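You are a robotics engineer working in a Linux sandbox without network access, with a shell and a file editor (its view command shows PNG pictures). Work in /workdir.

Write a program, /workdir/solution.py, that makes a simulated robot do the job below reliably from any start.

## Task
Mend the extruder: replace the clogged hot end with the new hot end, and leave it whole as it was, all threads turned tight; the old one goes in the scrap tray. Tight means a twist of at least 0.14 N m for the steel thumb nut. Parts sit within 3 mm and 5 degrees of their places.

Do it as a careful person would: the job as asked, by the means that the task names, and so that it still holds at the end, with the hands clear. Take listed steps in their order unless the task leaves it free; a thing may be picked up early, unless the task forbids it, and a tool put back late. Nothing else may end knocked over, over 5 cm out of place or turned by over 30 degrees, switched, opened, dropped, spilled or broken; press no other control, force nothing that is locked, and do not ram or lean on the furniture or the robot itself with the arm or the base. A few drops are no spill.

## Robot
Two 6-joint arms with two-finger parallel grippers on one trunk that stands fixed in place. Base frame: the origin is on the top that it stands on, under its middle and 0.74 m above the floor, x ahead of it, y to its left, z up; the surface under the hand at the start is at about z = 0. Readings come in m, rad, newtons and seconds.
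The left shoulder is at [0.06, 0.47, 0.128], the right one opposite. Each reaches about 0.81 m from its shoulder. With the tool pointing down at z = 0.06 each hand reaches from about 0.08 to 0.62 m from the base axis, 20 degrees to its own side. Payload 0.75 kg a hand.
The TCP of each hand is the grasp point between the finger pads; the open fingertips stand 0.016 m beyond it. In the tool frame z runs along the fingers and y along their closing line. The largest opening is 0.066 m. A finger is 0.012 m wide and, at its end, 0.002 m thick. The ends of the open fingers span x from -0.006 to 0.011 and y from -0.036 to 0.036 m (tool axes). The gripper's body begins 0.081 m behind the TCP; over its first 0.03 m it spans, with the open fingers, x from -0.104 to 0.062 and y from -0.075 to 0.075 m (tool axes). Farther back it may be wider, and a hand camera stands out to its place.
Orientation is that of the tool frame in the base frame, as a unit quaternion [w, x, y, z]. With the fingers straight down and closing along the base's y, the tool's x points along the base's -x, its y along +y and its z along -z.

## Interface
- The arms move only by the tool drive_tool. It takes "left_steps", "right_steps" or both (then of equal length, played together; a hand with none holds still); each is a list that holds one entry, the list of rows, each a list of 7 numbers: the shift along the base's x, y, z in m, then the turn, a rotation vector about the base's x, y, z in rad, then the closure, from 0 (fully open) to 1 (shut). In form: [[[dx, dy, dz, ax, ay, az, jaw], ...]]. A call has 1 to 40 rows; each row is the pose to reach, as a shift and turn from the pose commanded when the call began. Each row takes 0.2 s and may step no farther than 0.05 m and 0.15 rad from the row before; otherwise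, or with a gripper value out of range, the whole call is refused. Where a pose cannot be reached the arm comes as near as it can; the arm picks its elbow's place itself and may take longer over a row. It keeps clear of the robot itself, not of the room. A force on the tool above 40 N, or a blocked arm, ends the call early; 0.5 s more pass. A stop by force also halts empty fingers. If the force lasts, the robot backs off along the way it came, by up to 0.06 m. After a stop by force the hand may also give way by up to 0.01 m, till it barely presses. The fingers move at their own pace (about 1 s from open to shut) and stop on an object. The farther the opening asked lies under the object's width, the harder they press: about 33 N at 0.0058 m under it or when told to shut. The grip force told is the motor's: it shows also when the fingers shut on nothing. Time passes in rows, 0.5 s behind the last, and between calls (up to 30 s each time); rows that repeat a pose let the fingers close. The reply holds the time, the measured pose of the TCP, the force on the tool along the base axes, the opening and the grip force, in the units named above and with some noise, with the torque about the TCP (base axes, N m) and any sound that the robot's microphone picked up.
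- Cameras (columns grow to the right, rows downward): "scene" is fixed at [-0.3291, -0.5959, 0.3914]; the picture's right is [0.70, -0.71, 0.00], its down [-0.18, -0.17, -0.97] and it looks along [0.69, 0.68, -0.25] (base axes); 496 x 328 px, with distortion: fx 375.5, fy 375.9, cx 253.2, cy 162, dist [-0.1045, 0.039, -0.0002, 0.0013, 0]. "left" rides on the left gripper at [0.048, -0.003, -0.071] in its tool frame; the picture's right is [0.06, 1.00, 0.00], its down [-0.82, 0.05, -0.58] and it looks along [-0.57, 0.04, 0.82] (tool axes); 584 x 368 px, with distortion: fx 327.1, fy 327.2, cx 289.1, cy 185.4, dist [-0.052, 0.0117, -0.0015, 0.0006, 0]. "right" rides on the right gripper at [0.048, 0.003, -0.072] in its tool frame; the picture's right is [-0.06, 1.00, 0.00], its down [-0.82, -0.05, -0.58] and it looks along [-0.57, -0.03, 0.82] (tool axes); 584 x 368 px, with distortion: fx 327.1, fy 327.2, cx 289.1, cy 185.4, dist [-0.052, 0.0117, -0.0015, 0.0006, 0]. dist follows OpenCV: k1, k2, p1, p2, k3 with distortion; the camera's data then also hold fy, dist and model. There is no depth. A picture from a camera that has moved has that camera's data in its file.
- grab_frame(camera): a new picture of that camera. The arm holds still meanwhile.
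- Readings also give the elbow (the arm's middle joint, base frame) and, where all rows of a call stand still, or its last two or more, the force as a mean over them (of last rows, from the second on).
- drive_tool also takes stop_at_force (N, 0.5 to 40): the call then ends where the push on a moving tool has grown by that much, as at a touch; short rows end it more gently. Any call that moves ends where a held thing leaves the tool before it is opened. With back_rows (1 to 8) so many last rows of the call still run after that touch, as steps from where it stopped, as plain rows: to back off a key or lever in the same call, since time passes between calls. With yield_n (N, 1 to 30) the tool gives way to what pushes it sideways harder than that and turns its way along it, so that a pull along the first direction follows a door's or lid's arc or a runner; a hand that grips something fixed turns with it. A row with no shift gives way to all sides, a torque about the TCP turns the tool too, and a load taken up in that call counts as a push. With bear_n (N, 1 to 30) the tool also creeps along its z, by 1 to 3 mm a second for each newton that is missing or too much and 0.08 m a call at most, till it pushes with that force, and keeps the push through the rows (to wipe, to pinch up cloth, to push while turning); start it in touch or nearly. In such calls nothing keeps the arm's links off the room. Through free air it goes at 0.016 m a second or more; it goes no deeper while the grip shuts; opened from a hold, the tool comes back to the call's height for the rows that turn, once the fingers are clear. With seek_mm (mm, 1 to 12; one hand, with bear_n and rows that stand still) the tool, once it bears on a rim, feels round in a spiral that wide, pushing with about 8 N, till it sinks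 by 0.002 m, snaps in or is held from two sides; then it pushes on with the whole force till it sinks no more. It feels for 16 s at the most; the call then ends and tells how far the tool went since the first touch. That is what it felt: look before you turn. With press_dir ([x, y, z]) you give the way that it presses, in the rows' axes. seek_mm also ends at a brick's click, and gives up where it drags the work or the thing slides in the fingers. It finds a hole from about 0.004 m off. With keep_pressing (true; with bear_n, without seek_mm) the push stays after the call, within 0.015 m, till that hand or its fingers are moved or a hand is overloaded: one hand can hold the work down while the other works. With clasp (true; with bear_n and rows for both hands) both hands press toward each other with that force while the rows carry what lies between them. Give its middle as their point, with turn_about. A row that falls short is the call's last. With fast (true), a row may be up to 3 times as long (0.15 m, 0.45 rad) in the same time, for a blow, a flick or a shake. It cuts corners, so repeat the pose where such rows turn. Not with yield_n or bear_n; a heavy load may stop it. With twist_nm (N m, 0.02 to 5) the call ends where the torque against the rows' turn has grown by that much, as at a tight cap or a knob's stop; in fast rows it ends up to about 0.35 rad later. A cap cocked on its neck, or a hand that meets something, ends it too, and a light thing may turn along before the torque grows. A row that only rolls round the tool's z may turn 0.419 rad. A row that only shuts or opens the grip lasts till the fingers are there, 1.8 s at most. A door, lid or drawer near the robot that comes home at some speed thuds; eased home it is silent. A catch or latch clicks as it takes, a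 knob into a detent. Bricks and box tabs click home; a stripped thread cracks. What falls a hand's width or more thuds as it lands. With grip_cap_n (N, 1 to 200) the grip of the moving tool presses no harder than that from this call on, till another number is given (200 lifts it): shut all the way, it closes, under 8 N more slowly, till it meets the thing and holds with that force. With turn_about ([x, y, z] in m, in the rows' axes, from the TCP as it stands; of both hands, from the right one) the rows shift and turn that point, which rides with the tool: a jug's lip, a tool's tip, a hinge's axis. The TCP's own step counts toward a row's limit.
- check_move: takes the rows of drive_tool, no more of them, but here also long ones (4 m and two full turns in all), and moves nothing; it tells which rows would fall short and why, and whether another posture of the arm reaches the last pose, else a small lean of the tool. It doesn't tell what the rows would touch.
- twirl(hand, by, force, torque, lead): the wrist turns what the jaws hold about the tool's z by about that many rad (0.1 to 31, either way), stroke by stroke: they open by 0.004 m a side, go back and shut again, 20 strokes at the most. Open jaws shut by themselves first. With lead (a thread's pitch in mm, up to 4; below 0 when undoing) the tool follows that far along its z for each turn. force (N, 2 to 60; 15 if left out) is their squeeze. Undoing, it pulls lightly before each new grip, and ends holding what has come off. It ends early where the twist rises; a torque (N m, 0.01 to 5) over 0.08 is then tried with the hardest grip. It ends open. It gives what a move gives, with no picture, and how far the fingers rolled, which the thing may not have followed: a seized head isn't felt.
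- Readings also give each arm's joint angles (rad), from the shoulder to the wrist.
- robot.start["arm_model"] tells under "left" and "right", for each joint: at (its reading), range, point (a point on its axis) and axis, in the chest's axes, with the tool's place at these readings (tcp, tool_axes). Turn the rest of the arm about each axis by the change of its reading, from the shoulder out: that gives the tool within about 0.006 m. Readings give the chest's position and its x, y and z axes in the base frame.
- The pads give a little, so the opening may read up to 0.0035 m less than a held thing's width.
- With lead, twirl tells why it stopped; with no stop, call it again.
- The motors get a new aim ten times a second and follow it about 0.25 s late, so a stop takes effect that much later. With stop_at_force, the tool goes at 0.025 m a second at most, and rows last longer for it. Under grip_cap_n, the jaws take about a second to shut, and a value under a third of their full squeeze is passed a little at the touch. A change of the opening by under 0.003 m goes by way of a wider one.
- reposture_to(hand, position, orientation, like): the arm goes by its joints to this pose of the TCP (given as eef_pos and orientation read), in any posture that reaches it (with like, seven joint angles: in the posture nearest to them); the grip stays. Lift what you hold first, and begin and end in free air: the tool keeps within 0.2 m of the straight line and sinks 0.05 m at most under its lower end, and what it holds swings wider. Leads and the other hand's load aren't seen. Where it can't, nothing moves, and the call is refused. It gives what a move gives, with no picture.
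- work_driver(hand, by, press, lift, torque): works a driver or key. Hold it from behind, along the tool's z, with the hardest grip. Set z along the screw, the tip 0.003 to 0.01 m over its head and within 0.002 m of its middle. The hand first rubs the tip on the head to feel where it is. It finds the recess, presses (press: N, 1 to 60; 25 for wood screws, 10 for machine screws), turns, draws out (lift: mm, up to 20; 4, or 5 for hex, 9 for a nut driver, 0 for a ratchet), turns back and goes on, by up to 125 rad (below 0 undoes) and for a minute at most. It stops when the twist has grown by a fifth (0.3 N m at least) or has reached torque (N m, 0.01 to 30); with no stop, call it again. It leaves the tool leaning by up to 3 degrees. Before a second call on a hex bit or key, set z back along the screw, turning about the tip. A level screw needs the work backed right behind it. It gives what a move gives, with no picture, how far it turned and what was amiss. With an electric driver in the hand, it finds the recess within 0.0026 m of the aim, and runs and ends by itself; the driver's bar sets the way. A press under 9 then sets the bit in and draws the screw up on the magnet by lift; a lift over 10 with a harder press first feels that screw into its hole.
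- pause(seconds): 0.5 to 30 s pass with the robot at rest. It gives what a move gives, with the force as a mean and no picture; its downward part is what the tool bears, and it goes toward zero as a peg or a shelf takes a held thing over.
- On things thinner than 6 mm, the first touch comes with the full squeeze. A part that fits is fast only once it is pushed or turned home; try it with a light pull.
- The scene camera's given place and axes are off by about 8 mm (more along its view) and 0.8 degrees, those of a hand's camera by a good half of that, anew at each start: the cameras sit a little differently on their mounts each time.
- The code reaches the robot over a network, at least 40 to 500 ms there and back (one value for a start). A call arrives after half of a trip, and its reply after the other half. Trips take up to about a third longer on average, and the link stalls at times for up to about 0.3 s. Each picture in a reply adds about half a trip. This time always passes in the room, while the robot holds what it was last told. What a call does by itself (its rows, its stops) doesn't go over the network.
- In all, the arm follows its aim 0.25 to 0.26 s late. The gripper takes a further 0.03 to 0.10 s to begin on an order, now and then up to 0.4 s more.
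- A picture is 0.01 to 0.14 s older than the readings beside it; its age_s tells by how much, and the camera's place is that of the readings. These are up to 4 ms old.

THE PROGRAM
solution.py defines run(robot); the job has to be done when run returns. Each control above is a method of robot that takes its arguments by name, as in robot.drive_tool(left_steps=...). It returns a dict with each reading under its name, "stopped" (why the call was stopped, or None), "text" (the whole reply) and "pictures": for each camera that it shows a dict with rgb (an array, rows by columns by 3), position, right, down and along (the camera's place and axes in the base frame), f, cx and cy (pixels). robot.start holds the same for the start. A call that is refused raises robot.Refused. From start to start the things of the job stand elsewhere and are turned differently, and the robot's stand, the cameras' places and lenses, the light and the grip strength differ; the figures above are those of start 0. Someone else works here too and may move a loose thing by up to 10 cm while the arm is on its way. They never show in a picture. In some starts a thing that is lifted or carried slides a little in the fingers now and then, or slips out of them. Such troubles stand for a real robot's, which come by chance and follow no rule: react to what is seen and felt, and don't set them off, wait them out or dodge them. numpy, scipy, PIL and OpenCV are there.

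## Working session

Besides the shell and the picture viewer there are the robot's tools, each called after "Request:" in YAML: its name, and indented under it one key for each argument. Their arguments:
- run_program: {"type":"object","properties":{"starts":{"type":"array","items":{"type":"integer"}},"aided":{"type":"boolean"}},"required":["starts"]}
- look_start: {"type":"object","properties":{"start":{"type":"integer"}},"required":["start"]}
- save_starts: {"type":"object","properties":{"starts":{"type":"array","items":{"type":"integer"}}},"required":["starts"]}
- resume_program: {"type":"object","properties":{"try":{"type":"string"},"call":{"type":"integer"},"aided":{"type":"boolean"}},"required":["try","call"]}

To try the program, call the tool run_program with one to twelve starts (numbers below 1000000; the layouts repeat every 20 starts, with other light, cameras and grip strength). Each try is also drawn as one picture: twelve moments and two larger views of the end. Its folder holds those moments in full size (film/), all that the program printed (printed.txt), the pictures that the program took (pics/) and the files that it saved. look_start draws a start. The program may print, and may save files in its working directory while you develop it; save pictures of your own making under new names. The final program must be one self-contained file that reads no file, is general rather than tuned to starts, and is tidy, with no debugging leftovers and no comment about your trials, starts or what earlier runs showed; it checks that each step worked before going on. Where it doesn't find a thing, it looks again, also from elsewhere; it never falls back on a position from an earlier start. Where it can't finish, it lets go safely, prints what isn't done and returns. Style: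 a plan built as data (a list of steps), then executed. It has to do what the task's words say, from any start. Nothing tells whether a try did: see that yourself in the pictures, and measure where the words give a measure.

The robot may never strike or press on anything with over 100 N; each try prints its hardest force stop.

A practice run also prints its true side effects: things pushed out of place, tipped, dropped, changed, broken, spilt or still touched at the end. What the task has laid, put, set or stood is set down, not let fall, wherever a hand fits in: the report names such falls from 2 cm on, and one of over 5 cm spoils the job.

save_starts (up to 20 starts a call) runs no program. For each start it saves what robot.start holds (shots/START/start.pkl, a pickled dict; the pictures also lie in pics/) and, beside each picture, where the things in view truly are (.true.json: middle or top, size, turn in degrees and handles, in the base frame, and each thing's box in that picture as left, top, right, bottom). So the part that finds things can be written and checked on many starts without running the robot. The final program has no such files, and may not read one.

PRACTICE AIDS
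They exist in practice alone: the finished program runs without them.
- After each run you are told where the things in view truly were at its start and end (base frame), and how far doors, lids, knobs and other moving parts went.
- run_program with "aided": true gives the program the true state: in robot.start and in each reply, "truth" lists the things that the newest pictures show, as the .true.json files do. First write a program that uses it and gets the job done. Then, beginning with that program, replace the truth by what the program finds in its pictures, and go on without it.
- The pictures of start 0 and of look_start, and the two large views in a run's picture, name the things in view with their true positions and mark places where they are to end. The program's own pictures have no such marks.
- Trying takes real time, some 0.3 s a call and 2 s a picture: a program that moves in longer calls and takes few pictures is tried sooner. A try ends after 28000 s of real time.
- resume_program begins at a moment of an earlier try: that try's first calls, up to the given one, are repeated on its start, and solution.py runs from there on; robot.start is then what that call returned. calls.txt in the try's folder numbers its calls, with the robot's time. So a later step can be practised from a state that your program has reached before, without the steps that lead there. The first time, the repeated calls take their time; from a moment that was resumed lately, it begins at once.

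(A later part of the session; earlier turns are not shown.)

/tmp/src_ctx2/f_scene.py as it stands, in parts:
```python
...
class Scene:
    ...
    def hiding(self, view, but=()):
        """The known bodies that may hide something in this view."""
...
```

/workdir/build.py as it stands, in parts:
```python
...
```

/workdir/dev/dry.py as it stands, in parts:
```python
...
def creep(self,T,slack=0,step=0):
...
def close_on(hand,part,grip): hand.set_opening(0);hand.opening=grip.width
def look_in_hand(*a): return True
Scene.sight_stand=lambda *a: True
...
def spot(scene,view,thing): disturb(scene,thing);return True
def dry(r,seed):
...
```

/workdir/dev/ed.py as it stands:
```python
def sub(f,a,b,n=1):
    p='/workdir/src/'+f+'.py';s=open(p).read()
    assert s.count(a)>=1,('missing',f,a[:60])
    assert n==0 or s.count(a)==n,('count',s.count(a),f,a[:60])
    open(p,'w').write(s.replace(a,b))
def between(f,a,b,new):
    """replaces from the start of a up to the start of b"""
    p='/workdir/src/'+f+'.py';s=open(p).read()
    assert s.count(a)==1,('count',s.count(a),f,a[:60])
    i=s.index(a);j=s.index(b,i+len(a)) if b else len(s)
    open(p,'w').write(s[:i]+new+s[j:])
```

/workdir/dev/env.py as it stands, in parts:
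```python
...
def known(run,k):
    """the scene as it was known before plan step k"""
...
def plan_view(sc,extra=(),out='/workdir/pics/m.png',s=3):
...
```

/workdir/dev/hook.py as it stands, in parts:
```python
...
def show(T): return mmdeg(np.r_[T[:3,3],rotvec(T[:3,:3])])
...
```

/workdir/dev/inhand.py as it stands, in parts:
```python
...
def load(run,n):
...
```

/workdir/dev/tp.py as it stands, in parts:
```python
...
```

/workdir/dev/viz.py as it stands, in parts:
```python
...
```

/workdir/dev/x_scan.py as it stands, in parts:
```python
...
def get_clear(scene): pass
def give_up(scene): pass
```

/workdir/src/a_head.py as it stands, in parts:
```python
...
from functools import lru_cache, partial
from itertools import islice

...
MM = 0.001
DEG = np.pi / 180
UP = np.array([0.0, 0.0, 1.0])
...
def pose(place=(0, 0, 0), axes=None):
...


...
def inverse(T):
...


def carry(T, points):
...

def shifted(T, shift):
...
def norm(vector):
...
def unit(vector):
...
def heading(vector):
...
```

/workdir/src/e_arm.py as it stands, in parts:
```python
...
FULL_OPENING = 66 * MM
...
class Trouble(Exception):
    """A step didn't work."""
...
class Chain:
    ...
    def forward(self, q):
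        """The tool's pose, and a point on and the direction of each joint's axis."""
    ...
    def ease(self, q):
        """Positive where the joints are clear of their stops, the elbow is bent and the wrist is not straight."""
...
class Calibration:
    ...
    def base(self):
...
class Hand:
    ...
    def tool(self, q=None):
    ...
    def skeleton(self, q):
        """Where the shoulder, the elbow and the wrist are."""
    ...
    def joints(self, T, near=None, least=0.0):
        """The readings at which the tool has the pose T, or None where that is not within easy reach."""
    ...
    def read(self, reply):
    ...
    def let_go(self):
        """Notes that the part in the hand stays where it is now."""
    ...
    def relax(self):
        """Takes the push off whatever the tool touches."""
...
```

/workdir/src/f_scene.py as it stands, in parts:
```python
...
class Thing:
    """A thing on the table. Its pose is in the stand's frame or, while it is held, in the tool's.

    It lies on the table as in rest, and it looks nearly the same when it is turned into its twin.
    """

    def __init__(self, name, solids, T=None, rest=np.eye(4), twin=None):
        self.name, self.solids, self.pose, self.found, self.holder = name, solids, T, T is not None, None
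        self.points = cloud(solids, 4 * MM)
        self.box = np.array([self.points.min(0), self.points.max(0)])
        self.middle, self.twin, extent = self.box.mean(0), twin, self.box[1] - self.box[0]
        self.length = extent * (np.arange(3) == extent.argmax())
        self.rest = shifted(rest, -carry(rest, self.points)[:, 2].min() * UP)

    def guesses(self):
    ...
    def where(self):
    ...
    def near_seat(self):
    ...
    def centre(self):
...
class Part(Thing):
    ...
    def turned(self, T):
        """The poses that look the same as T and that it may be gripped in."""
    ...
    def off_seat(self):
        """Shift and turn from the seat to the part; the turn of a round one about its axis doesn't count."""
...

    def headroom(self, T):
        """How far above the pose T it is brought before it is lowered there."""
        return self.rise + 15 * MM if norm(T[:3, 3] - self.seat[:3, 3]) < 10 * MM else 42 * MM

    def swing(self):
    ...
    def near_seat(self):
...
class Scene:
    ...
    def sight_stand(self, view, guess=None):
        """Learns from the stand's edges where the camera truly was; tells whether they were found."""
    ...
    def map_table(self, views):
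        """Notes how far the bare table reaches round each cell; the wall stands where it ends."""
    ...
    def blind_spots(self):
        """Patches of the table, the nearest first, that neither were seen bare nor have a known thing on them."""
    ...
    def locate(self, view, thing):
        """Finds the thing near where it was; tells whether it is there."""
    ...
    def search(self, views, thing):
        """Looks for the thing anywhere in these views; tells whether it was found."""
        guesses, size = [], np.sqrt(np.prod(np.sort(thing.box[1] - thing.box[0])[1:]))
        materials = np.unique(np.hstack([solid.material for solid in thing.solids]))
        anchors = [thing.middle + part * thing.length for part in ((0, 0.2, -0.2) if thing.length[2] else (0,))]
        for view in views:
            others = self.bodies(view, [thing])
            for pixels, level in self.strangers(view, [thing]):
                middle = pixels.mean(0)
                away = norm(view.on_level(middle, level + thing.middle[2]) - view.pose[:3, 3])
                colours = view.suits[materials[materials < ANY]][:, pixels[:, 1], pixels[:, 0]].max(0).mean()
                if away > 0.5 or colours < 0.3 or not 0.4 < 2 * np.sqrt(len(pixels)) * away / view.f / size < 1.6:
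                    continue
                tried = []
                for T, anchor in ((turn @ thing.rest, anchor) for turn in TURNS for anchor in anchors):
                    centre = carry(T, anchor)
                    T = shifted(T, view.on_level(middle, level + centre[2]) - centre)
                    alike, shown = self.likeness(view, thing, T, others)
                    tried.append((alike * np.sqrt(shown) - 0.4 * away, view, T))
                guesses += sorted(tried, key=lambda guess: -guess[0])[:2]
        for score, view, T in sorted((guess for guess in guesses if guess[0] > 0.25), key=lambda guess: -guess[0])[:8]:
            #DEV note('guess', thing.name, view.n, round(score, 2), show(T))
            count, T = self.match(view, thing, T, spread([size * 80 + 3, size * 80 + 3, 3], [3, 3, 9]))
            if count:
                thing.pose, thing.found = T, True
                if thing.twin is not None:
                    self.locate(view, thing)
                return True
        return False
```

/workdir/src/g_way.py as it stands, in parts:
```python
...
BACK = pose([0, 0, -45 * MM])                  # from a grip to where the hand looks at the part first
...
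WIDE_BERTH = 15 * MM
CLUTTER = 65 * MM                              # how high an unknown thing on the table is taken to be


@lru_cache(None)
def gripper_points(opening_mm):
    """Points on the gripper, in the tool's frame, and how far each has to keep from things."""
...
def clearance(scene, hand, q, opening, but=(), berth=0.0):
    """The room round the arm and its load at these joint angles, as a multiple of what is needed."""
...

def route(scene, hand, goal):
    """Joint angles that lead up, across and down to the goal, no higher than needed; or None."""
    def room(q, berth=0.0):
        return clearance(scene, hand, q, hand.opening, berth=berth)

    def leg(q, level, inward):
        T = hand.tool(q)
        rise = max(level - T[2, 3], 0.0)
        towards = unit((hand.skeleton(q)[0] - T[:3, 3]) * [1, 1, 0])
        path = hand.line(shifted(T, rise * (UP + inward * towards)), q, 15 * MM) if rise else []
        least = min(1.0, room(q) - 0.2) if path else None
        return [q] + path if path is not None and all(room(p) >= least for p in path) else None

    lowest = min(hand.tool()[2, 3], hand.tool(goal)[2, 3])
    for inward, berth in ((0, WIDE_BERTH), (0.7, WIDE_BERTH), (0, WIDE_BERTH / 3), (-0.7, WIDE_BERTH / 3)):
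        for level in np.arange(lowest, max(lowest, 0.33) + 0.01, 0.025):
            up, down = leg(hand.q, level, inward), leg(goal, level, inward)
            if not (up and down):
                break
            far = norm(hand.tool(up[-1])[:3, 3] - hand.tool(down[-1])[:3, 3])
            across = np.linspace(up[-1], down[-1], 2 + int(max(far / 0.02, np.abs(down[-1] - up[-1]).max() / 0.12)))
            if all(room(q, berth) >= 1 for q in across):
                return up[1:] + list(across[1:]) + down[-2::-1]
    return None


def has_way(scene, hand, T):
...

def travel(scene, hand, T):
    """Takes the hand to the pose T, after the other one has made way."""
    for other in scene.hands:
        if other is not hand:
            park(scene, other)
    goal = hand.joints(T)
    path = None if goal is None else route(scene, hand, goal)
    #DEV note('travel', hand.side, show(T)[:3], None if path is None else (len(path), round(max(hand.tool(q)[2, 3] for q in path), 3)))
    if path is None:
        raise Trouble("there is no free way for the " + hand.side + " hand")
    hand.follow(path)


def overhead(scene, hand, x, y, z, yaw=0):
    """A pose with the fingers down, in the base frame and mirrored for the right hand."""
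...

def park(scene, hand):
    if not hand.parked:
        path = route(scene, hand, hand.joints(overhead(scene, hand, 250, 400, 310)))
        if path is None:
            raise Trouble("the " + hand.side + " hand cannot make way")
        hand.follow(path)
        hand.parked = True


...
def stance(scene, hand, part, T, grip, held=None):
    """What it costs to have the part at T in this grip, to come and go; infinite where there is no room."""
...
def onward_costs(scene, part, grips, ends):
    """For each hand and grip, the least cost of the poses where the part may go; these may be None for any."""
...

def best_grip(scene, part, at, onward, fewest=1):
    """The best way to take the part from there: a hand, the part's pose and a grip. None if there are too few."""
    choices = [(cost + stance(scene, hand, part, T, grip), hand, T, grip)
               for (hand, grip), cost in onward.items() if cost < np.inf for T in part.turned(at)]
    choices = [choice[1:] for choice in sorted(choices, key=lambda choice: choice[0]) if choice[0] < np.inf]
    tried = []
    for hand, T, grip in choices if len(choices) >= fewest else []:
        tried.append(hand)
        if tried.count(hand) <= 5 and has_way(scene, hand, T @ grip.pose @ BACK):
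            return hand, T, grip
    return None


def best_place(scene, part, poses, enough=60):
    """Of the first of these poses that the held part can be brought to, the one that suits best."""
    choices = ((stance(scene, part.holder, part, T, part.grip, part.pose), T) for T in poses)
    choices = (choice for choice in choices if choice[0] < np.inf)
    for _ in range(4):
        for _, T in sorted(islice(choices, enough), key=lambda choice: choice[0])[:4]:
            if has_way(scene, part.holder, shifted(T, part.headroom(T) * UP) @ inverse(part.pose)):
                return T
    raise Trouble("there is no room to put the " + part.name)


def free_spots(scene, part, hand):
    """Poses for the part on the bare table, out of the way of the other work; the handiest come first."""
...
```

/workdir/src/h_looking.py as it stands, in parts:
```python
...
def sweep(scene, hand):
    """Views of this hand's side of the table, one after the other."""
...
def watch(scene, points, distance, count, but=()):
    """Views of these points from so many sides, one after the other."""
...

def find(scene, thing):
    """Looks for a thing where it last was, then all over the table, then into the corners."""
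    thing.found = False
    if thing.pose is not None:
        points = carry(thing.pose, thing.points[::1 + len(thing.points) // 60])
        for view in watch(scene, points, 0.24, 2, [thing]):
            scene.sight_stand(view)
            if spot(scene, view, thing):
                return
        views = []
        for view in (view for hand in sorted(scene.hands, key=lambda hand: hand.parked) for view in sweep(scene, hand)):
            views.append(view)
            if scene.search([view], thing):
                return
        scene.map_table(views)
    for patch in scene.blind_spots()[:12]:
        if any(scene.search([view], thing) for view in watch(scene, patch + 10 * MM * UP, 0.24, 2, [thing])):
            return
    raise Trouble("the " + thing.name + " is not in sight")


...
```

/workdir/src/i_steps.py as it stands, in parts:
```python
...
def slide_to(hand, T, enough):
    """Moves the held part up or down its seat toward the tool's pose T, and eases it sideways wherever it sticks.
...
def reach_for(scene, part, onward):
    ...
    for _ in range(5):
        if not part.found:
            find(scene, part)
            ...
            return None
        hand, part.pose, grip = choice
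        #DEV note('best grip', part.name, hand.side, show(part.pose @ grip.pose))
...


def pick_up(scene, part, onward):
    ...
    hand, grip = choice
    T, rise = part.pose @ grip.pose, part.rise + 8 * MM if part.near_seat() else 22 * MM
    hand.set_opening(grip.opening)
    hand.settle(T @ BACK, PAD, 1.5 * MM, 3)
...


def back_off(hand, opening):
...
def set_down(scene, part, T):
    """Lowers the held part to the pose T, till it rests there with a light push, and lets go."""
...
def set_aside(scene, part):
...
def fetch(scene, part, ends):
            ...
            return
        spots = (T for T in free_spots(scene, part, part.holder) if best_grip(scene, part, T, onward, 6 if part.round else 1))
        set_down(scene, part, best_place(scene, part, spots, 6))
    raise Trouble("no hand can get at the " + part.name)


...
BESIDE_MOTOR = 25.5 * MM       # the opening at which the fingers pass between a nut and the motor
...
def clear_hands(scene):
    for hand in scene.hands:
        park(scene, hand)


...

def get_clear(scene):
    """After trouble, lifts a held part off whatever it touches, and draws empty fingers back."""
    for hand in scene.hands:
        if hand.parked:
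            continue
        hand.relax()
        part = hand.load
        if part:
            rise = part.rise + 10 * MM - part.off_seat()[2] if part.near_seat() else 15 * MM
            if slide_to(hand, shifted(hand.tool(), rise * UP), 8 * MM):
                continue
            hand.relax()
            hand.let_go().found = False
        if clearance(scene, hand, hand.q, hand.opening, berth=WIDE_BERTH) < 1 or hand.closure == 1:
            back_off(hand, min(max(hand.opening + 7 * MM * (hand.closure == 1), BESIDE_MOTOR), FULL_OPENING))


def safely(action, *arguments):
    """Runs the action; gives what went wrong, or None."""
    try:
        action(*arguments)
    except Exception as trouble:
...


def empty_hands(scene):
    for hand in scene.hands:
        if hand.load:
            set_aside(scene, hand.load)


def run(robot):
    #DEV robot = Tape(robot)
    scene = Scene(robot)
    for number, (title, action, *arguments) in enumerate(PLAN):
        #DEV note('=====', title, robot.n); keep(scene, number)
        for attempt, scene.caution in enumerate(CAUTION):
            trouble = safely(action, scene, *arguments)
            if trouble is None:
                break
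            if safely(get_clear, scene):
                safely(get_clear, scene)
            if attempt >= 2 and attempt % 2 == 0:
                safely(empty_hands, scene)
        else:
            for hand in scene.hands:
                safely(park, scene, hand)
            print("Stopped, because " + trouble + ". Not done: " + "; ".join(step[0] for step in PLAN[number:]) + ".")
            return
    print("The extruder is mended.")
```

```bash
cd /workdir && cat dev/ends.py; OMP_NUM_THREADS=1 python - <<'E'
exec(open('dev/env.py').read())
sc=known('035_start63',9)
print(show(sc.calibration.base()))
for t in sc.things: print(t.name, None if t.pose is None else show(t.pose))
plan_view(sc)
E
```

```text
"""ends.py RUNPREFIX.. -> pics/m.png: the last film frame of each try, with what changed since the first in magenta"""
import sys,glob,cv2,numpy as np
ims=[]
for d in sorted(sum((glob.glob(f'/workdir/runs/{p}*') for p in sys.argv[1:]),[])):
    f=sorted(glob.glob(d+'/film/*.png'));a,b=cv2.imread(f[0]),cv2.imread(f[-1])
    diff=np.abs(a.astype(int)-b).max(2)>45;im=b.copy();im[diff]=(0.5*im[diff]+[127,0,127]).astype(np.uint8)
    im=cv2.resize(im,None,fx=440/im.shape[1],fy=440/im.shape[1],interpolation=cv2.INTER_AREA);cv2.putText(im,d.split('/')[-1],(4,im.shape[0]-6),0,.5,(0,255,255),1);ims.append(im)
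while len(ims)%4: ims.append(ims[0]*0)
cv2.imwrite('/workdir/pics/m.png',np.vstack([np.hstack(ims[i:i+4]) for i in range(0,len(ims),4)]))
[-152.65   90.6     0.      0.      0.     -0.21]
stand [0. 0. 0. 0. 0. 0.]
rack [  30.03 -219.57    0.04    0.61   -0.16  179.94]
tray [126.14 240.15  -0.94   0.9    0.86  90.43]
right nut [-121.16  -37.91   -0.26    0.5    -0.69  150.58]
left nut [-200.27  -40.09    0.13   -0.37    0.12 -120.02]
motor unit [-300.81 -118.98    1.55    0.29    0.42   60.47]
clamp plate [-159.14 -157.52    0.92   -0.19    0.18   -0.28]
clogged hot end [127.41 236.42  19.9  -63.04 -63.75 -71.53]
new hot end [ -30.8  -111.82   13.91  -93.21  -38.93 -105.95]
trunk [-151.08   91.24    0.      0.      0.     -0.4 ]
foot of an arm [ -94.6  -379.08    0.      0.      0.     -0.4 ]
foot of an arm [-87.76 560.89   0.     0.     0.    -0.4 ]
wall [445.   0.   0.   0.   0.   0.]
leaflet [  97.  -142.5    0.     0.     0.     0. ]
```

View /workdir/runs/035_start63/film/11_1011s.png

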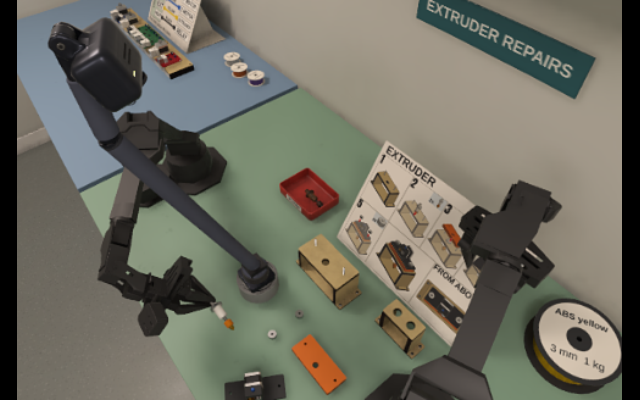

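```bash
cd /workdir && K=9,10 A=1 V=1 PM=0 OMP_NUM_THREADS=1 timeout 550 python dev/dry.py 0 1 035_start63 2>&1 | cut -c1-200 | head -30; OMP_NUM_THREADS=1 python - <<'E'
exec(open('dev/env.py').read())
sc=known('035_start63',9)
plan_view(sc,out='pics/m2.png')
E
python dev/ends.py 035
```

```text
===== put in the new hot end 0
off seat new hot end [ -20.8  -111.82  -66.09  -40.41   39.96    0.  ]
best grip new hot end right [ -41.29 -122.43   24.87 -166.01  -69.3    -0.46]
travel right [ -41.47 -122.6    69.87] (27, np.float64(0.303))
travel right [-280.      5.12   42.82] (26, np.float64(0.128))
set down new hot end height 0.0
best grip new hot end left [-287.83   36.54   23.99  106.03   78.85   15.91]
travel left [-314.52   57.36   53.64] (46, np.float64(0.329))
TROUBLE put_on there is no room to put the new hot end
off seat new hot end [-270.     20.08  -29.08  -56.81   -0.      0.  ]
TROUBLE put_on there is no room to put the new hot end
off seat new hot end [-270.     20.08  -14.08  -56.81   -0.      0.  ]
TROUBLE put_on there is no room to put the new hot end
TROUBLE empty_hands there is no room to put the new hot end
off seat new hot end [-270.     20.08    0.92  -56.81   -0.      0.  ]
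TROUBLE put_on there is no room to put the new hot end
off seat new hot end [-270.     20.08   15.92  -56.81   -0.      0.  ]
TROUBLE put_on there is no room to put the new hot end
TROUBLE empty_hands there is no room to put the new hot end
off seat new hot end [-270.     20.08   30.92  -56.81   -0.      0.  ]
TROUBLE put_on there is no room to put the new hot end
off seat new hot end [-270.     20.08   45.92  -56.81   -0.      0.  ]
TROUBLE put_on there is no room to put the new hot end
TROUBLE empty_hands there is no room to put the new hot end
TROUBLE park the left hand cannot make way
Stopped, because there is no room to put the new hot end. Not done: put in the new hot end.
035_start63 0 FAIL 107s 11 new h:r(-279,0) T:there is no room to put the new hot end T:there is no room to put the new hot end T:there is no room to put the new hot end T:there is no room to put the n
```

View /workdir/pics/m2.png

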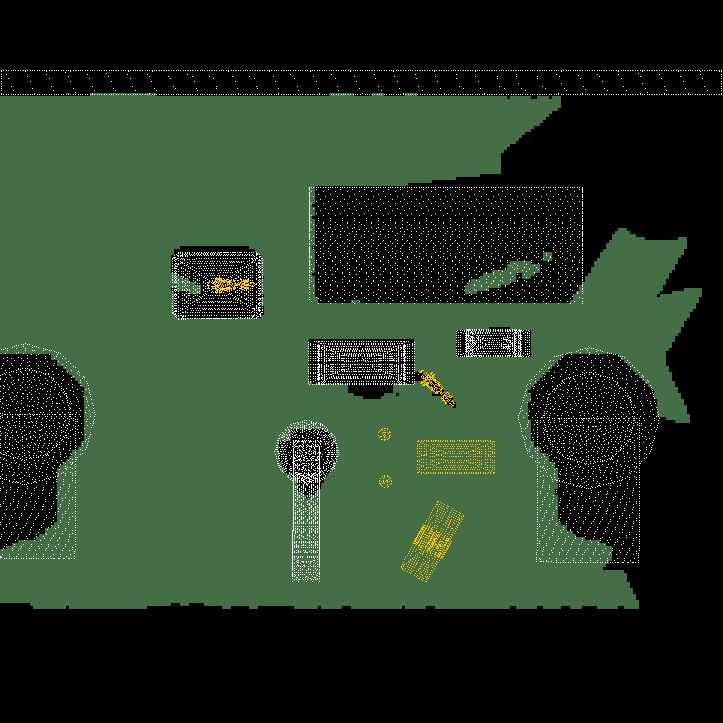

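View /workdir/pics/m.png

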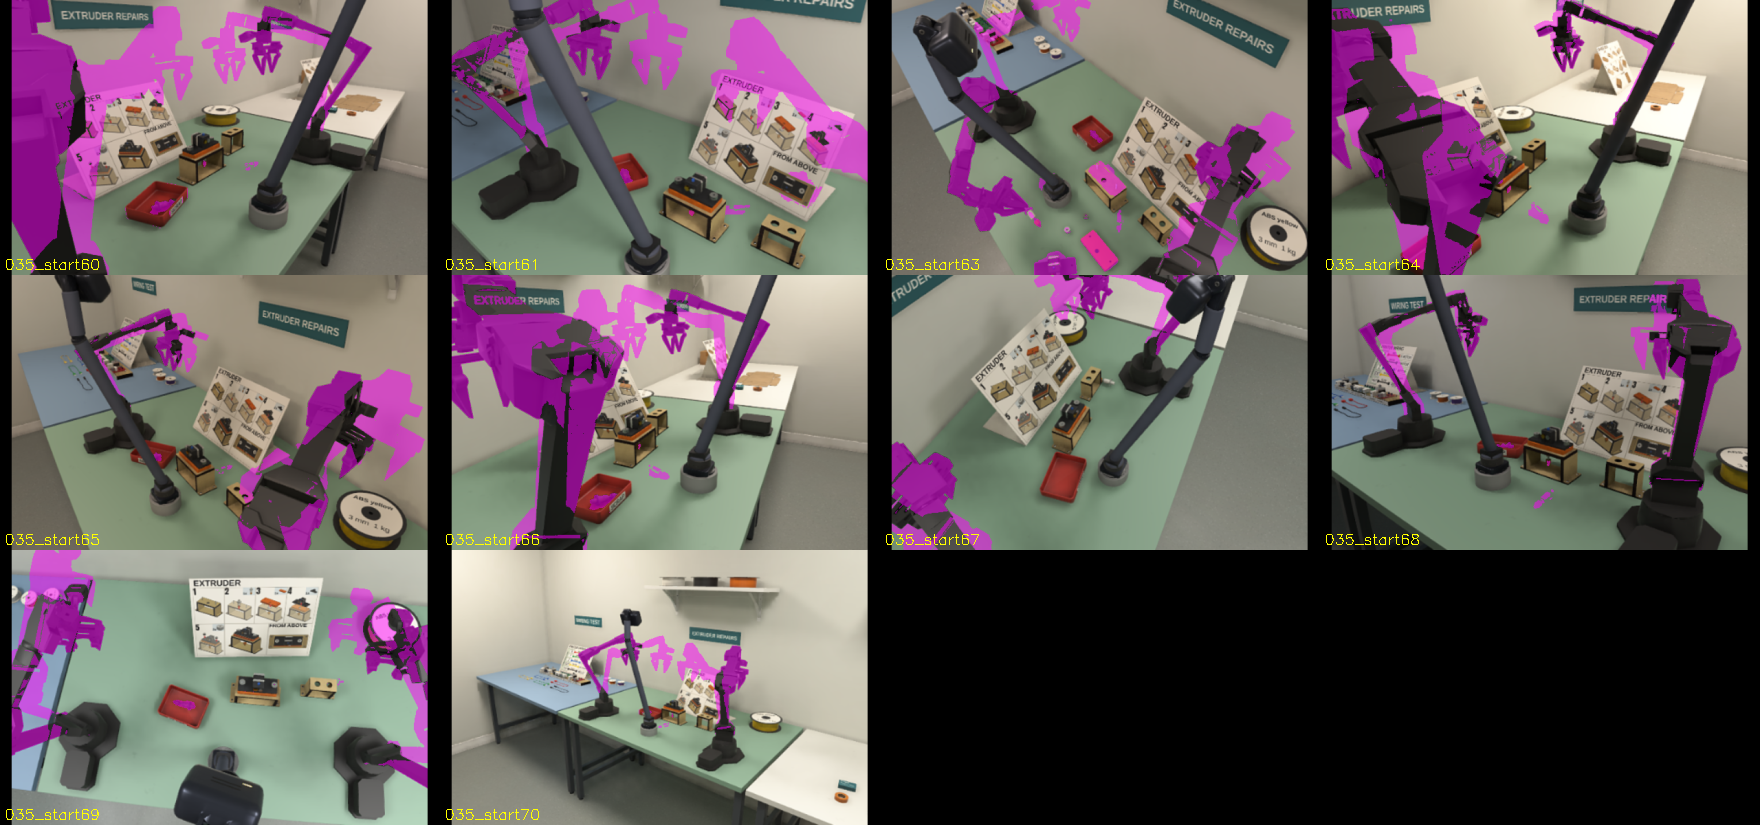

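```bash
cd /workdir && cat > /tmp/t1.py <<'E'
exec(open('dev/env.py').read())
def note(*a): pass
sc=known('035_start63',9)
for h in sc.hands: h.commanded=h.chain.forward(h.q)[0];h.aim=h.q;h.force=np.zeros(3)
part=sc.parts['new hot end'];t=time.time()
onward=onward_costs(sc,part,part.grips,part.turned(part.seat))
print({(h.side,part.grips.index(g)):round(c,2) for (h,g),c in onward.items()},time.time()-t)
n=0;k=0
for T in free_spots(sc,part,sc.hands[0]):
    k+=1
    ch=[(cost+stance(sc,h,part,P,g),h.side) for (h,g),cost in onward.items() if cost<np.inf for P in part.turned(T)]
    ch=[c for c in ch if c[0]<np.inf]
    if ch:
        print(k,(carry(T,part.middle)[:2]/MM).round(),round(heading(T[:3,2])/DEG),{s:(sum(c[1]==s for c in ch),round(min([c[0] for c in ch if c[1]==s],default=9),1)) for s in('right','left')},round(time.time()-t));n+=1
    if n>30: break
E
OMP_NUM_THREADS=1 timeout 500 python /tmp/t1.py
```

```text
{('right', 0): np.float64(-1.65), ('right', 1): np.float64(-2.41), ('right', 2): np.float64(-1.79), ('left', 0): np.float64(-0.5), ('left', 1): np.float64(-1.22), ('left', 2): np.float64(-0.51)} 1.129568338394165
1 [-280.    0.] 180 {'right': (13, np.float64(-4.8)), 'left': (7, np.float64(-0.4))} 2
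2 [-280.    0.] -150 {'right': (13, np.float64(-4.9)), 'left': (0, 9)} 2
3 [-280.    0.] -120 {'right': (12, np.float64(-4.3)), 'left': (0, 9)} 3
4 [-280.    0.] -90 {'right': (6, np.float64(-4.0)), 'left': (0, 9)} 3
5 [-280.    0.] -60 {'right': (5, np.float64(-3.6)), 'left': (0, 9)} 4
6 [-280.    0.] -30 {'right': (6, np.float64(-4.8)), 'left': (0, 9)} 4
7 [-280.    0.] 0 {'right': (4, np.float64(-2.3)), 'left': (0, 9)} 5
9 [-280.    0.] 60 {'right': (0, 9), 'left': (2, np.float64(0.2))} 5
10 [-280.    0.] 90 {'right': (1, np.float64(-1.0)), 'left': (7, np.float64(-1.5))} 6
11 [-280.    0.] 120 {'right': (4, np.float64(-1.5)), 'left': (6, np.float64(-3.1))} 6
12 [-280.    0.] 150 {'right': (9, np.float64(-4.5)), 'left': (5, np.float64(-2.0))} 7
13 [-280.  -20.] 180 {'right': (13, np.float64(-4.8)), 'left': (5, np.float64(0.0))} 7
14 [-280.  -20.] -150 {'right': (11, np.float64(-4.7)), 'left': (0, 9)} 8
15 [-280.  -20.] -120 {'right': (8, np.float64(-3.5)), 'left': (0, 9)} 8
16 [-280.  -20.] -90 {'right': (4, np.float64(-3.3)), 'left': (0, 9)} 9
17 [-280.  -20.] -60 {'right': (7, np.float64(-3.3)), 'left': (0, 9)} 9
18 [-280.  -20.] -30 {'right': (7, np.float64(-4.7)), 'left': (0, 9)} 10
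19 [-280.  -20.] 0 {'right': (6, np.float64(-3.8)), 'left': (0, 9)} 10
20 [-280.  -20.] 30 {'right': (1, np.float64(-1.0)), 'left': (0, 9)} 10
21 [-280.  -20.] 60 {'right': (0, 9), 'left': (2, np.float64(0.2))} 11
22 [-280.  -20.] 90 {'right': (1, np.float64(-1.5)), 'left': (6, np.float64(-1.3))} 11
23 [-280.  -20.] 120 {'right': (4, np.float64(-2.1)), 'left': (4, np.float64(-2.0))} 12
24 [-280.  -20.] 150 {'right': (12, np.float64(-4.6)), 'left': (4, np.float64(-1.1))} 12
25 [-300.  -20.] 180 {'right': (15, np.float64(-4.8)), 'left': (5, np.float64(0.7))} 13
26 [-300.  -20.] -60 {'right': (6, np.float64(-2.8)), 'left': (0, 9)} 13
27 [-300.  -20.] -30 {'right': (7, np.float64(-4.6)), 'left': (0, 9)} 14
28 [-300.  -20.] 0 {'right': (7, np.float64(-3.7)), 'left': (0, 9)} 14
29 [-300.  -20.] 30 {'right': (2, np.float64(-1.4)), 'left': (0, 9)} 15
30 [-300.  -20.] 120 {'right': (5, np.float64(-1.8)), 'left': (5, np.float64(-2.5))} 15
31 [-300.  -20.] 150 {'right': (11, np.float64(-4.6)), 'left': (7, np.float64(-1.5))} 16
32 [-260.  -20.] -150 {'right': (10, np.float64(-3.7)), 'left': (0, 9)} 16
```

```bash
cd /workdir && cat > /tmp/t2.py <<'E'
import sys,os
os.environ.update(K='9,10',PM='0')
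src=open('dev/dry.py').read().split("if __name__")[0]
exec(src)
_bg=best_grip;cnt=[0]
class Done(BaseException): pass
def best_grip(scene,part,at,onward,fewest=1):
    if sys._getframe(1).f_code.co_name=='reach_for' and part.centre()[0]<-.25:
        hand=scene.hands[0]
        print('hand',show(hand.tool()),hand.q.round(2))
        ch=sorted([(cost+stance(scene,h,part,P,g),i,P,g) for i,((h,g),cost) in enumerate(onward.items()) if cost<np.inf and h is hand for P in part.turned(at)],key=lambda c:c[0])
        for c,_,P,g in ch[:13]:
            T=P@g.pose@BACK;q=hand.joints(T);print(round(c,1),show(T),q.round(2),has_way(scene,hand,T))
            for qq in (hand.q,q):
                T0=hand.tool(qq);tw=unit((hand.skeleton(qq)[0]-T0[:3,3])*[1,1,0])
                for inw in (0,.7):
                    o=[]
                    for r in np.arange(0,.26,.025):
                        p=hand.joints(shifted(T0,r*(UP+inw*tw)),qq)
                        o.append('-' if p is None else '%.1f/%.1f'%(clearance(scene,hand,p,hand.opening),clearance(scene,hand,p,hand.opening,berth=WIDE_BERTH)))
                    print('    ',inw,' '.join(o))
            if c>-4.5: break
        raise Done
    return _bg(scene,part,at,onward,fewest)
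try: dry('035_start63',0)
except Done: pass
E
OMP_NUM_THREADS=1 timeout 500 python /tmp/t2.py
```

```text
(no output)
```

```bash
cd /workdir && sed -i "s/PM='0')/PM='0',V='1')/" /tmp/t2.py && OMP_NUM_THREADS=1 timeout 500 python /tmp/t2.py
```

```text
===== put in the new hot end 0
off seat new hot end [ -20.8  -111.82  -66.09  -40.41   39.96    0.  ]
best grip new hot end right [ -41.29 -122.43   24.87 -166.01  -69.3    -0.46]
travel right [ -41.47 -122.6    69.87] (27, np.float64(0.303))
travel right [-280.      5.12   42.82] (26, np.float64(0.128))
set down new hot end height 0.0
hand [-280.      4.73   69.82 -127.03 -127.03   -0.55] [ 2.01  0.32  1.68  0.02  1.16 -2.74]
-1.0 [-306.1    48.96   63.31  111.6    95.86   11.03] [ 2.11  0.94  0.71 -0.22  2.05 -2.54] False
     0 2.7/1.0 2.7/1.0 2.7/1.0 2.2/0.9 1.2/0.5 0.2/0.1 0.2/0.1 0.2/0.1 0.2/0.1 0.2/0.1 0.2/0.1
     0.7 2.7/1.0 3.3/1.4 3.2/1.3 3.3/1.4 3.3/1.4 3.3/1.4 3.3/1.4 3.3/1.4 3.3/1.4 3.3/1.4 3.3/1.4
     0 3.3/0.8 3.3/1.1 - - - - - - - - -
     0.7 3.3/0.8 3.3/1.4 2.3/0.8 1.1/0.4 1.5/0.5 1.0/0.3 0.9/0.3 - - - -
```

```bash
cd /workdir && cp -r src /tmp/src_035 && python - <<'E'
import sys;sys.path.insert(0,'dev')
from ed import *
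between('g_way','def route(scene, hand, goal):','def travel(scene, hand, T):','''def route(scene, hand, goal, but=()):
    """Joint angles that lead up, across and down to the goal, no higher and no more slanted than needed; or None."""
    ends = hand.q, goal
    lowest = min(hand.tool(q)[2, 3] for q in ends)

    def room(q, berth=0.0):
        return clearance(scene, hand, q, hand.opening, but, berth)

    @lru_cache(None)
    def tightest(end):
        return min(room(ends[end]) - 0.2, 1.0), min(hand.chain.ease(ends[end]), 0.0) - 0.03

    @lru_cache(None)
    def leg(end, slant, rung):
        T = hand.tool(ends[end])
        rise = lowest + rung * RUNG - T[2, 3]
        if rise <= 0:
            return [ends[end]]
        below, (least_room, least_ease) = leg(end, slant, rung - 1), tightest(end)
        inward = unit((hand.skeleton(ends[end])[0] - T[:3, 3]) * [1, 1, 0])
        q = below and hand.joints(shifted(T, rise * (UP + slant * inward)), below[-1], least_ease)
        return below + [q] if q is not None and room(q) >= least_room else None

    @lru_cache(None)
    def in_the_open(end, slant, rung, berth):
        return leg(end, slant, rung) is not None and room(leg(end, slant, rung)[-1], berth) >= 1

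    for slants, berth in ((slants, berth) for group, berth in SLANTS for slants in product(*group)):
        for rung in range(0, int(max(CEILING - lowest, 0) / RUNG) + 1, 2):
            if all(in_the_open(end, slants[end], rung, berth) for end in (1, 0)):
                up, down = (leg(end, slants[end], rung) for end in (0, 1))
                far = norm(hand.tool(up[-1])[:3, 3] - hand.tool(down[-1])[:3, 3])
                across = np.linspace(up[-1], down[-1], 2 + int(max(far / 0.02, np.abs(down[-1] - up[-1]).max() / 0.12)))
                if all(room(q, berth) >= 1 for q in across[np.argsort(np.abs(np.linspace(-1, 1, len(across))))]):
                    return up[1:] + list(across[1:]) + down[-2::-1]
    return None


def has_way(scene, hand, T, but=()):
    goal = hand.joints(T)
    return goal is not None and route(scene, hand, goal, but) is not None


def has_way_out(scene, hand, part, T, grip):
    """Whether the hand could carry the part off, once it has taken it from T in this grip."""
    laden = copy(hand)
    laden.load, laden.opening = copy(part), grip.width
    laden.load.pose, laden.q = inverse(grip.pose), hand.joints(shifted(T, part.first_lift(T) * UP) @ grip.pose)
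    return laden.q is not None and has_way(scene, laden, parking(scene, hand), [part])


''')
sub('g_way','''CLUTTER = 65 * MM                              # how high an unknown thing on the table is taken to be
''','''CLUTTER = 65 * MM                              # how high an unknown thing on the table is taken to be
RUNG, CEILING = 12.5 * MM, 340 * MM            # the hand rises in such steps, and no higher
SLANTS = [([(0, 0.7)] * 2, WIDE_BERTH),        # how far toward its shoulder it may go for each unit of rise
          ([(0, 0.7, -0.7, 2)] * 2, WIDE_BERTH / 3)]
''')
sub('g_way','''def park(scene, hand):
    if not hand.parked:
        path = route(scene, hand, hand.joints(overhead(scene, hand, 250, 400, 310)))''','''def parking(scene, hand):
    return overhead(scene, hand, 250, 400, 310)


def park(scene, hand):
    if not hand.parked:
        path = route(scene, hand, hand.joints(parking(scene, hand)))''')
sub('a_head','from itertools import islice','from itertools import islice, product')
sub('f_scene','''    def headroom(self, T):
        """How far above the pose T it is brought before it is lowered there."""
        return self.rise + 15 * MM if norm(T[:3, 3] - self.seat[:3, 3]) < 10 * MM else 42 * MM
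''','''    def first_lift(self, T):
        """How far it is lifted from the pose T before it is carried off."""
        return self.rise + 8 * MM if norm(T[:3, 3] - self.seat[:3, 3]) < 10 * MM else 22 * MM

    def headroom(self, T):
        """How far above the pose T it is brought before it is lowered there."""
        return self.rise + 15 * MM if norm(T[:3, 3] - self.seat[:3, 3]) < 10 * MM else 42 * MM
''')
E
grep -n "guess\|match" runs/035_start67/log.txt | cut -c1-170 | head -50
```

```text
145:guess rack 60 0.68 [  34.5  -222.68   -0.      0.      0.    180.  ]
146:match rack 60 [-4.73  3.05  0.68 -0.12 -0.19 -0.08] sd [0.41 0.3  1.25 0.44 0.52 0.34] share 0.97 131 alike 0.94
147:guess tray 50 0.72 [-65.42 180.55   0.     0.     0.   105.  ]
148:match tray 50 [-2.13 12.22 -0.26  0.43 -0.04 -0.14] sd [0.74 1.39 2.26 2.09 2.17 0.9 ] share 0.80 66 alike 0.98
149:guess new hot end 62 0.72 [ -28.37 -273.58   13.92    0.    -82.5     0.  ]
150:match new hot end 62 [ 0.31  0.83 -0.43  0.   -0.28 -0.01] sd [0.75 2.96 2.69 3.   2.74 4.48] share 0.58 18 alike 0.87
151:guess new hot end 62 0.6 [ -27.69 -278.78   13.92   10.79  -81.99   12.31]
152:match new hot end 62 [ 0.45  3.4   0.07 -0.08  0.03 -5.21] sd [1.22 3.33 2.95 2.99 2.63 6.03] share 0.55 12 alike 0.79
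153:guess new hot end 58 0.58 [ -31.4  -277.     13.92    0.    -82.5     0.  ]
154:match new hot end 58 [ 3.72 -0.96  0.29 -0.02  0.43 -1.33] sd [1.44 1.4  2.91 3.   2.49 2.14] share 0.45 15 alike 0.82
155:guess new hot end 58 0.5 [ -16.62 -276.37   13.92    0.    -82.5     0.  ]
156:match new hot end 58 [-5.8  -0.   -0.41  0.02 -0.36  0.39] sd [1.52 1.39 2.94 3.   2.79 2.07] share 0.43 12 alike 0.85
157:guess new hot end 68 0.46 [ -29.48 -276.81   13.92    0.    -82.5     0.  ]
158:match new hot end 68 [ 2.01  2.01 -0.3   0.   -0.31  0.08] sd [1.19 2.89 2.95 3.   2.87 4.79] share 0.69 9 alike 0.82
159:guess new hot end 68 0.42 [ -29.33 -277.98   13.92   10.79  -81.99   12.31]
160:match new hot end 68 [ 2.06 -0.34 -0.08 -0.01 -0.01 -0.5 ] sd [1.22 1.86 2.94 2.99 2.95 5.79] share 0.39 12 alike 0.82
166:guess new hot end 72 0.25 [-137.85  197.87   29.84  -42.89  -74.29  -48.91]
167:match new hot end 72 [-1.02 -0.8   0.08 -0.12 -0.16  1.18] sd [2.4  1.76 2.51 2.26 2.78 3.42] share 0.14 10 alike 0.38
223:guess rack 101 0.7 [  32.91 -222.49   -0.      0.      0.    180.  ]
224:match rack 101 [-2.89  2.53  1.   -0.31 -0.25 -0.14] sd [0.33 0.28 1.11 0.39 0.47 0.3 ] share 0.94 136 alike 0.88
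225:guess tray 91 0.67 [-65.16 180.7    0.     0.     0.   105.  ]
226:match tray 91 [-0.2   0.16 -0.03 -0.23 -0.18 -5.38] sd [0.74 1.02 2.07 1.91 2.15 0.88] share 0.71 62 alike 0.92
227:guess new hot end 103 0.71 [ -29.47 -273.94   13.92    0.    -82.5     0.  ]
228:match new hot end 103 [ 1.98  0.74 -0.4   0.   -0.25 -0.06] sd [0.71 3.05 2.62 3.   2.66 4.75] share 0.68 19 alike 0.89
229:guess new hot end 99 0.62 [ -29.56 -277.63   13.92    0.    -82.5     0.  ]
230:match new hot end 99 [ 3.02 -1.01  0.14 -0.01  0.25 -1.11] sd [1.32 1.45 2.85 3.   2.05 2.19] share 0.53 17 alike 0.83
231:guess new hot end 103 0.59 [ -28.79 -279.14   13.92   10.79  -81.99   12.31]
232:match new hot end 103 [ 1.73 -0.67 -0.08  0.02 -0.16 -1.44] sd [1.42 5.45 2.9  2.99 2.93 7.4 ] share 0.36 10 alike 0.80
233:guess new hot end 109 0.49 [ -28.94 -276.9    13.92    0.    -82.5     0.  ]
234:match new hot end 109 [ 1.85  1.02 -0.25 -0.   -0.34  0.04] sd [1.11 3.1  2.94 3.   2.57 5.37] share 0.73 11 alike 0.87
235:guess new hot end 99 0.49 [ -28.88 -282.83   13.92   10.79  -81.99   12.31]
236:match new hot end 99 [ 4.02  1.81  0.19 -0.01 -0.16 -2.82] sd [1.61 1.92 2.92 2.99 2.8  5.72] share 0.29 13 alike 0.84
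237:guess new hot end 109 0.42 [ -28.78 -278.07   13.92   10.79  -81.99   12.31]
238:match new hot end 109 [ 1.03 -0.32 -0.07 -0.05  0.17 -0.23] sd [1.1  1.69 2.94 2.99 2.82 4.77] share 0.38 12 alike 0.83
244:guess new hot end 113 0.27 [-137.96  199.34   29.7   -42.89  -74.29  -48.91]
245:match new hot end 113 [ 2.64 -3.24  0.71  0.04  0.05 -2.29] sd [3.09 1.82 2.52 2.58 2.9  3.4 ] share 0.14 10 alike 0.39
252:guess new hot end 117 0.26 [-137.9   199.93   29.14  -42.89  -74.29  -48.91]
253:match new hot end 117 [ 2.75 -2.28  0.95  0.47  0.3  -0.32] sd [2.87 2.57 2.56 2.78 2.93 3.8 ] share 0.13 7 alike 0.38
254:guess new hot end 117 0.26 [-142.06  196.74   29.14  -32.27  -77.91  -36.8 ]
255:match new hot end 117 [ 1.69  3.25 -0.32 -0.14 -0.06 -2.28] sd [3.3  3.33 2.68 2.93 2.93 7.46] share 0.12 7 alike 0.35
311:guess rack 146 0.69 [  33.75 -222.22   -0.      0.      0.    180.  ]
312:match rack 146 [-4.07  2.82  0.74 -0.16 -0.24 -0.12] sd [0.4  0.29 1.21 0.42 0.52 0.34] share 0.98 135 alike 0.93
313:guess tray 136 0.66 [-64.84 181.     0.     0.     0.   105.  ]
314:match tray 136 [-4.58 27.18 -0.18  0.26 -0.08 -0.16] sd [0.75 1.18 2.17 1.95 2.09 0.88] share 0.78 62 alike 0.97
315:guess new hot end 148 0.73 [ -28.39 -273.22   13.92    0.    -82.5     0.  ]
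316:match new hot end 148 [ 0.72  0.7  -0.53  0.01 -0.19  0.26] sd [0.81 2.42 2.7  3.   2.74 3.92] share 0.64 18 alike 0.89
317:guess new hot end 144 0.68 [ -24.09 -276.57   13.92    0.    -82.5     0.  ]
318:match new hot end 144 [-2.39 -0.93 -0.12  0.   -0.43 -0.43] sd [1.37 1.94 2.89 3.   2.33 3.11] share 0.55 18 alike 0.85
319:guess new hot end 148 0.62 [ -27.7  -278.42   13.92   10.79  -81.99   12.31]
320:match new hot end 148 [ 1.    1.13 -0.15 -0.02 -0.07 -2.23] sd [1.11 3.7  2.84 2.98 2.78 6.47] share 0.37 10 alike 0.84
```

```bash
cd /workdir && python - <<'E'
import sys;sys.path.insert(0,'dev')
from ed import *
sub('f_scene','''        self.rest = shifted(rest, -carry(rest, self.points)[:, 2].min() * UP)
''','''        self.rest, self.hunches = shifted(rest, -carry(rest, self.points)[:, 2].min() * UP), []
''')
sub('f_scene','''    It lies on the table as in rest, and it looks nearly the same when it is turned into its twin.
''','''    It lies on the table as in rest, and it looks nearly the same when it is turned into its twin.
    Its hunches are poses at which its colours were seen, but too few of its edges.
''')
sub('f_scene','''                thing.pose, thing.found = T, True
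                if thing.twin is not None:
                    self.locate(view, thing)
                return True
        return False''','''                thing.pose, thing.found, thing.hunches = T, True, []
                if thing.twin is not None:
                    self.locate(view, thing)
                return True
            if score > 0.4 and all(norm((T - other)[:3, 3]) > 40 * MM for other in thing.hunches):
                thing.hunches.append(T)
        return False''')
between('h_looking','def find(scene, thing):','def look_in_hand(','''def seen_near(scene, thing, T, distance, count):
    """Looks at the pose T from so many sides; tells whether that shows the thing, there or anywhere."""
    thing.pose = T
    for view in watch(scene, carry(T, thing.points[::1 + len(thing.points) // 60]), distance, count, [thing]):
        scene.sight_stand(view)
        if spot(scene, view, thing):
            return True
    return False


def seen_from_above(scene, thing):
    """Looks all over the table for the thing; tells whether it was found."""
    views = []
    for view in (view for hand in sorted(scene.hands, key=lambda hand: hand.parked) for view in sweep(scene, hand)):
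        views.append(view)
        if scene.search([view], thing):
            return True
    scene.map_table(views)
    return False


def find(scene, thing):
    """Looks for a thing where it last was, then all over the table, then closely where it may be hiding."""
    last, thing.found = thing.pose, False
    if last is not None and (seen_near(scene, thing, last, 0.24, 2) or seen_from_above(scene, thing)):
        return
    if any(seen_near(scene, thing, T, 0.19, 3) for T in thing.hunches[:4]):
        return
    thing.pose, thing.hunches = last, []
    for patch in scene.blind_spots()[:12]:
        if any(scene.search([view], thing) for view in watch(scene, patch + 10 * MM * UP, 0.24, 2, [thing])):
            return
    raise Trouble("the " + thing.name + " is not in sight")


''')
# grips
between('g_way','def best_grip(scene, part, at, onward, fewest=1):','def best_place(','''def grips_at(scene, part, at, onward):
    """The ways to take the part from there, the best first; each is a cost, a hand, the part's pose and a grip."""
    choices = [(cost + stance(scene, hand, part, T, grip), hand, T, grip)
               for (hand, grip), cost in onward.items() if cost < np.inf for T in part.turned(at)]
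    return sorted((choice for choice in choices if choice[0] < np.inf), key=lambda choice: choice[0])


def best_grip(scene, part, at, onward):
    """The best of those ways for which the hand can come and go; or None."""
    tried = []
    for cost, hand, T, grip in grips_at(scene, part, at, onward):
        tried.append(hand)
        if (tried.count(hand) <= 5 and has_way(scene, hand, T @ grip.pose @ BACK)
                and has_way_out(scene, hand, part, T, grip)):
            return cost, hand, T, grip
    return None


def spots_to_grip_anew(scene, part, onward):
    """Free spots from which the part can be taken in a grip that leads on; those that leave more choice come first."""
    rated = ((grips_at(scene, part, T, onward), T) for T in free_spots(scene, part, part.holder))
    rated = ((np.mean([choice[0] for choice in choices[:4]]) - 0.3 * min(len(choices), 10), T)
             for choices, T in rated if len(choices) >= (4 if part.round else 1))
    while True:
        batch = sorted(islice(rated, 24), key=lambda spot: spot[0])
        if not batch:
            return
        yield from (T for _, T in batch[:12] if best_grip(scene, part, T, onward))


''')
sub('i_steps','''        hand, part.pose, grip = choice''','''        _, hand, part.pose, grip = choice''')
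sub('i_steps','''    T, rise = part.pose @ grip.pose, part.rise + 8 * MM if part.near_seat() else 22 * MM
''','''    T, rise = part.pose @ grip.pose, part.first_lift(part.pose)
''')
sub('i_steps','''        spots = (T for T in free_spots(scene, part, part.holder) if best_grip(scene, part, T, onward, 6 if part.round else 1))
        set_down(scene, part, best_place(scene, part, spots, 6))
''','''        set_down(scene, part, best_place(scene, part, spots_to_grip_anew(scene, part, onward), 3))
''')
E
K=9,10 A=1 V=1 PM=0 OMP_NUM_THREADS=1 timeout 550 python dev/dry.py 0 1 035_start63 2>&1 | cut -c1-200 | head -30
```

```text
===== put in the new hot end 0
off seat new hot end [ -20.8  -111.82  -66.09  -40.41   39.96    0.  ]
best grip new hot end right [ -41.29 -122.43   24.87 -166.01  -69.3    -0.46]
travel right [ -41.47 -122.6    69.87] (27, np.float64(0.303))
travel right [-285.12  -20.     42.82] (55, np.float64(0.145))
set down new hot end height 0.0
best grip new hot end right [-316.12  -20.     27.2    -0.    154.5     0.  ]
travel right [-335.49  -20.     67.82] (4, np.float64(0.068))
travel right [-19.59  -5.54 173.17] (55, np.float64(0.249))
enter new hot end (0, 0) [-0.  -0.  51.5  0.  -0.   0. ]
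off seat new hot end [0. 0. 0. 0. 0. 0.]
The extruder is mended.
035_start63 0 FAIL 23s 0 new h:r(-279,-20) 
```

```bash
cd /workdir && python - <<'E'
import sys;sys.path.insert(0,'dev')
from ed import *
sub('g_way','''    for cost, hand, T, grip in grips_at(scene, part, at, onward):''','''    for _, hand, T, grip in grips_at(scene, part, at, onward):''')
sub('g_way','''            return cost, hand, T, grip''','''            return hand, T, grip''')
sub('i_steps','''        _, hand, part.pose, grip = choice''','''        hand, part.pose, grip = choice''')
between('i_steps','def get_clear(scene):','def safely(','''def get_clear(scene):
    """After trouble, lifts a held part off whatever it touches, and draws empty fingers back."""
    for hand in scene.hands:
        if hand.parked:
            continue
        hand.relax()
        part = hand.load
        if part:
            rise = part.rise + 10 * MM - part.off_seat()[2] if part.near_seat() else 15 * MM
            above = shifted(hand.tool(), rise * UP)
            q = hand.joints(above, hand.q)
            hemmed_in = q is None or clearance(scene, hand, q, hand.opening, [part]) < 1
            if hemmed_in and not part.near_seat() or slide_to(hand, above, 8 * MM):
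                continue
            hand.relax()
            hand.let_go().found = False
        if clearance(scene, hand, hand.q, hand.opening, berth=WIDE_BERTH) < 1 or hand.closure == 1:
            back_off(hand, min(max(hand.opening + 7 * MM * (hand.closure == 1), BESIDE_MOTOR), FULL_OPENING))


''')
between('i_steps','def empty_hands(scene):','def run(robot):','''def empty_hands(scene):
    for hand in scene.hands:
        if hand.load:
            set_aside(scene, hand.load)


def let_down(hand):
    """Lowers the held part right where it is, till it touches, and lets go."""
    part = hand.load
    height = carry(part.where(), part.points)[:, 2].min()
    hand.creep(shifted(hand.tool(), -(height + 5 * MM) * UP), 4.5 * MM)
    hand.relax()
    hand.let_go()
    back_off(hand, part.grip.opening)


def give_up(scene):
    safely(empty_hands, scene)
    for hand in scene.hands:
        if hand.load:
            safely(let_down, hand)
        safely(park, scene, hand)


''')
sub('i_steps','''            for hand in scene.hands:
                safely(park, scene, hand)
            print(''','''            give_up(scene)
            print(''')
sub('i_steps','''            if attempt >= 2 and attempt % 2 == 0:''','''            if attempt in (2, 4):''')
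E
ls runs | grep -E "^03[345]" | tr '\n' ' '
(PM=0.3 OMP_NUM_THREADS=1 timeout 1500 python dev/dry.py 0 1 035_start63 035_start60 035_start61 035_start64 035_start65 035_start66 035_start68 035_start69 035_start70 034_start63 > /tmp/d1.txt 2>&1 &
PM=0.3 OMP_NUM_THREADS=1 timeout 1500 python dev/dry.py 0 1 034_start53 034_start54 034_start57 034_start58 034_start59 033_start51 033_start52 033_start55 033_start56 > /tmp/d2.txt 2>&1; wait); cut -c1-300 /tmp/d1.txt /tmp/d2.txt
```

```text
033_start51 033_start52 033_start53 033_start54 033_start55 033_start56 034_start53 034_start54 034_start57 034_start58 034_start59 034_start63 035_start60 035_start61 035_start63 035_start64 035_start65 035_start66 035_start67 035_start68 035_start69 035_start70 035_start63 0 ok 47s 0  
035_start60 0 ok 15s 0  
035_start61 0 ok 14s 0  
035_start64 0 ok 48s 0  
035_start65 0 ok 46s 0  
035_start66 0 ok 32s 0  
035_start68 0 ok 33s 0  
035_start69 0 ok 15s 0  
035_start70 0 ok 41s 0  
034_start63 0 ok 53s 0  
034_start53 0 ok 14s 0  
034_start54 0 ok 37s 0  
034_start57 0 ok 36s 0  
034_start58 0 ok 16s 0  
034_start59 0 ok 33s 0  
033_start51 0 ok 34s 0  
033_start52 0 ok 13s 0  
033_start55 0 ok 36s 0  
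033_start56 0 ok 31s 0  
```

```bash
cd /workdir && python build.py dev && python -c "import ast;ast.parse(open('solution.py').read())"
```

```text
2106 lines
```

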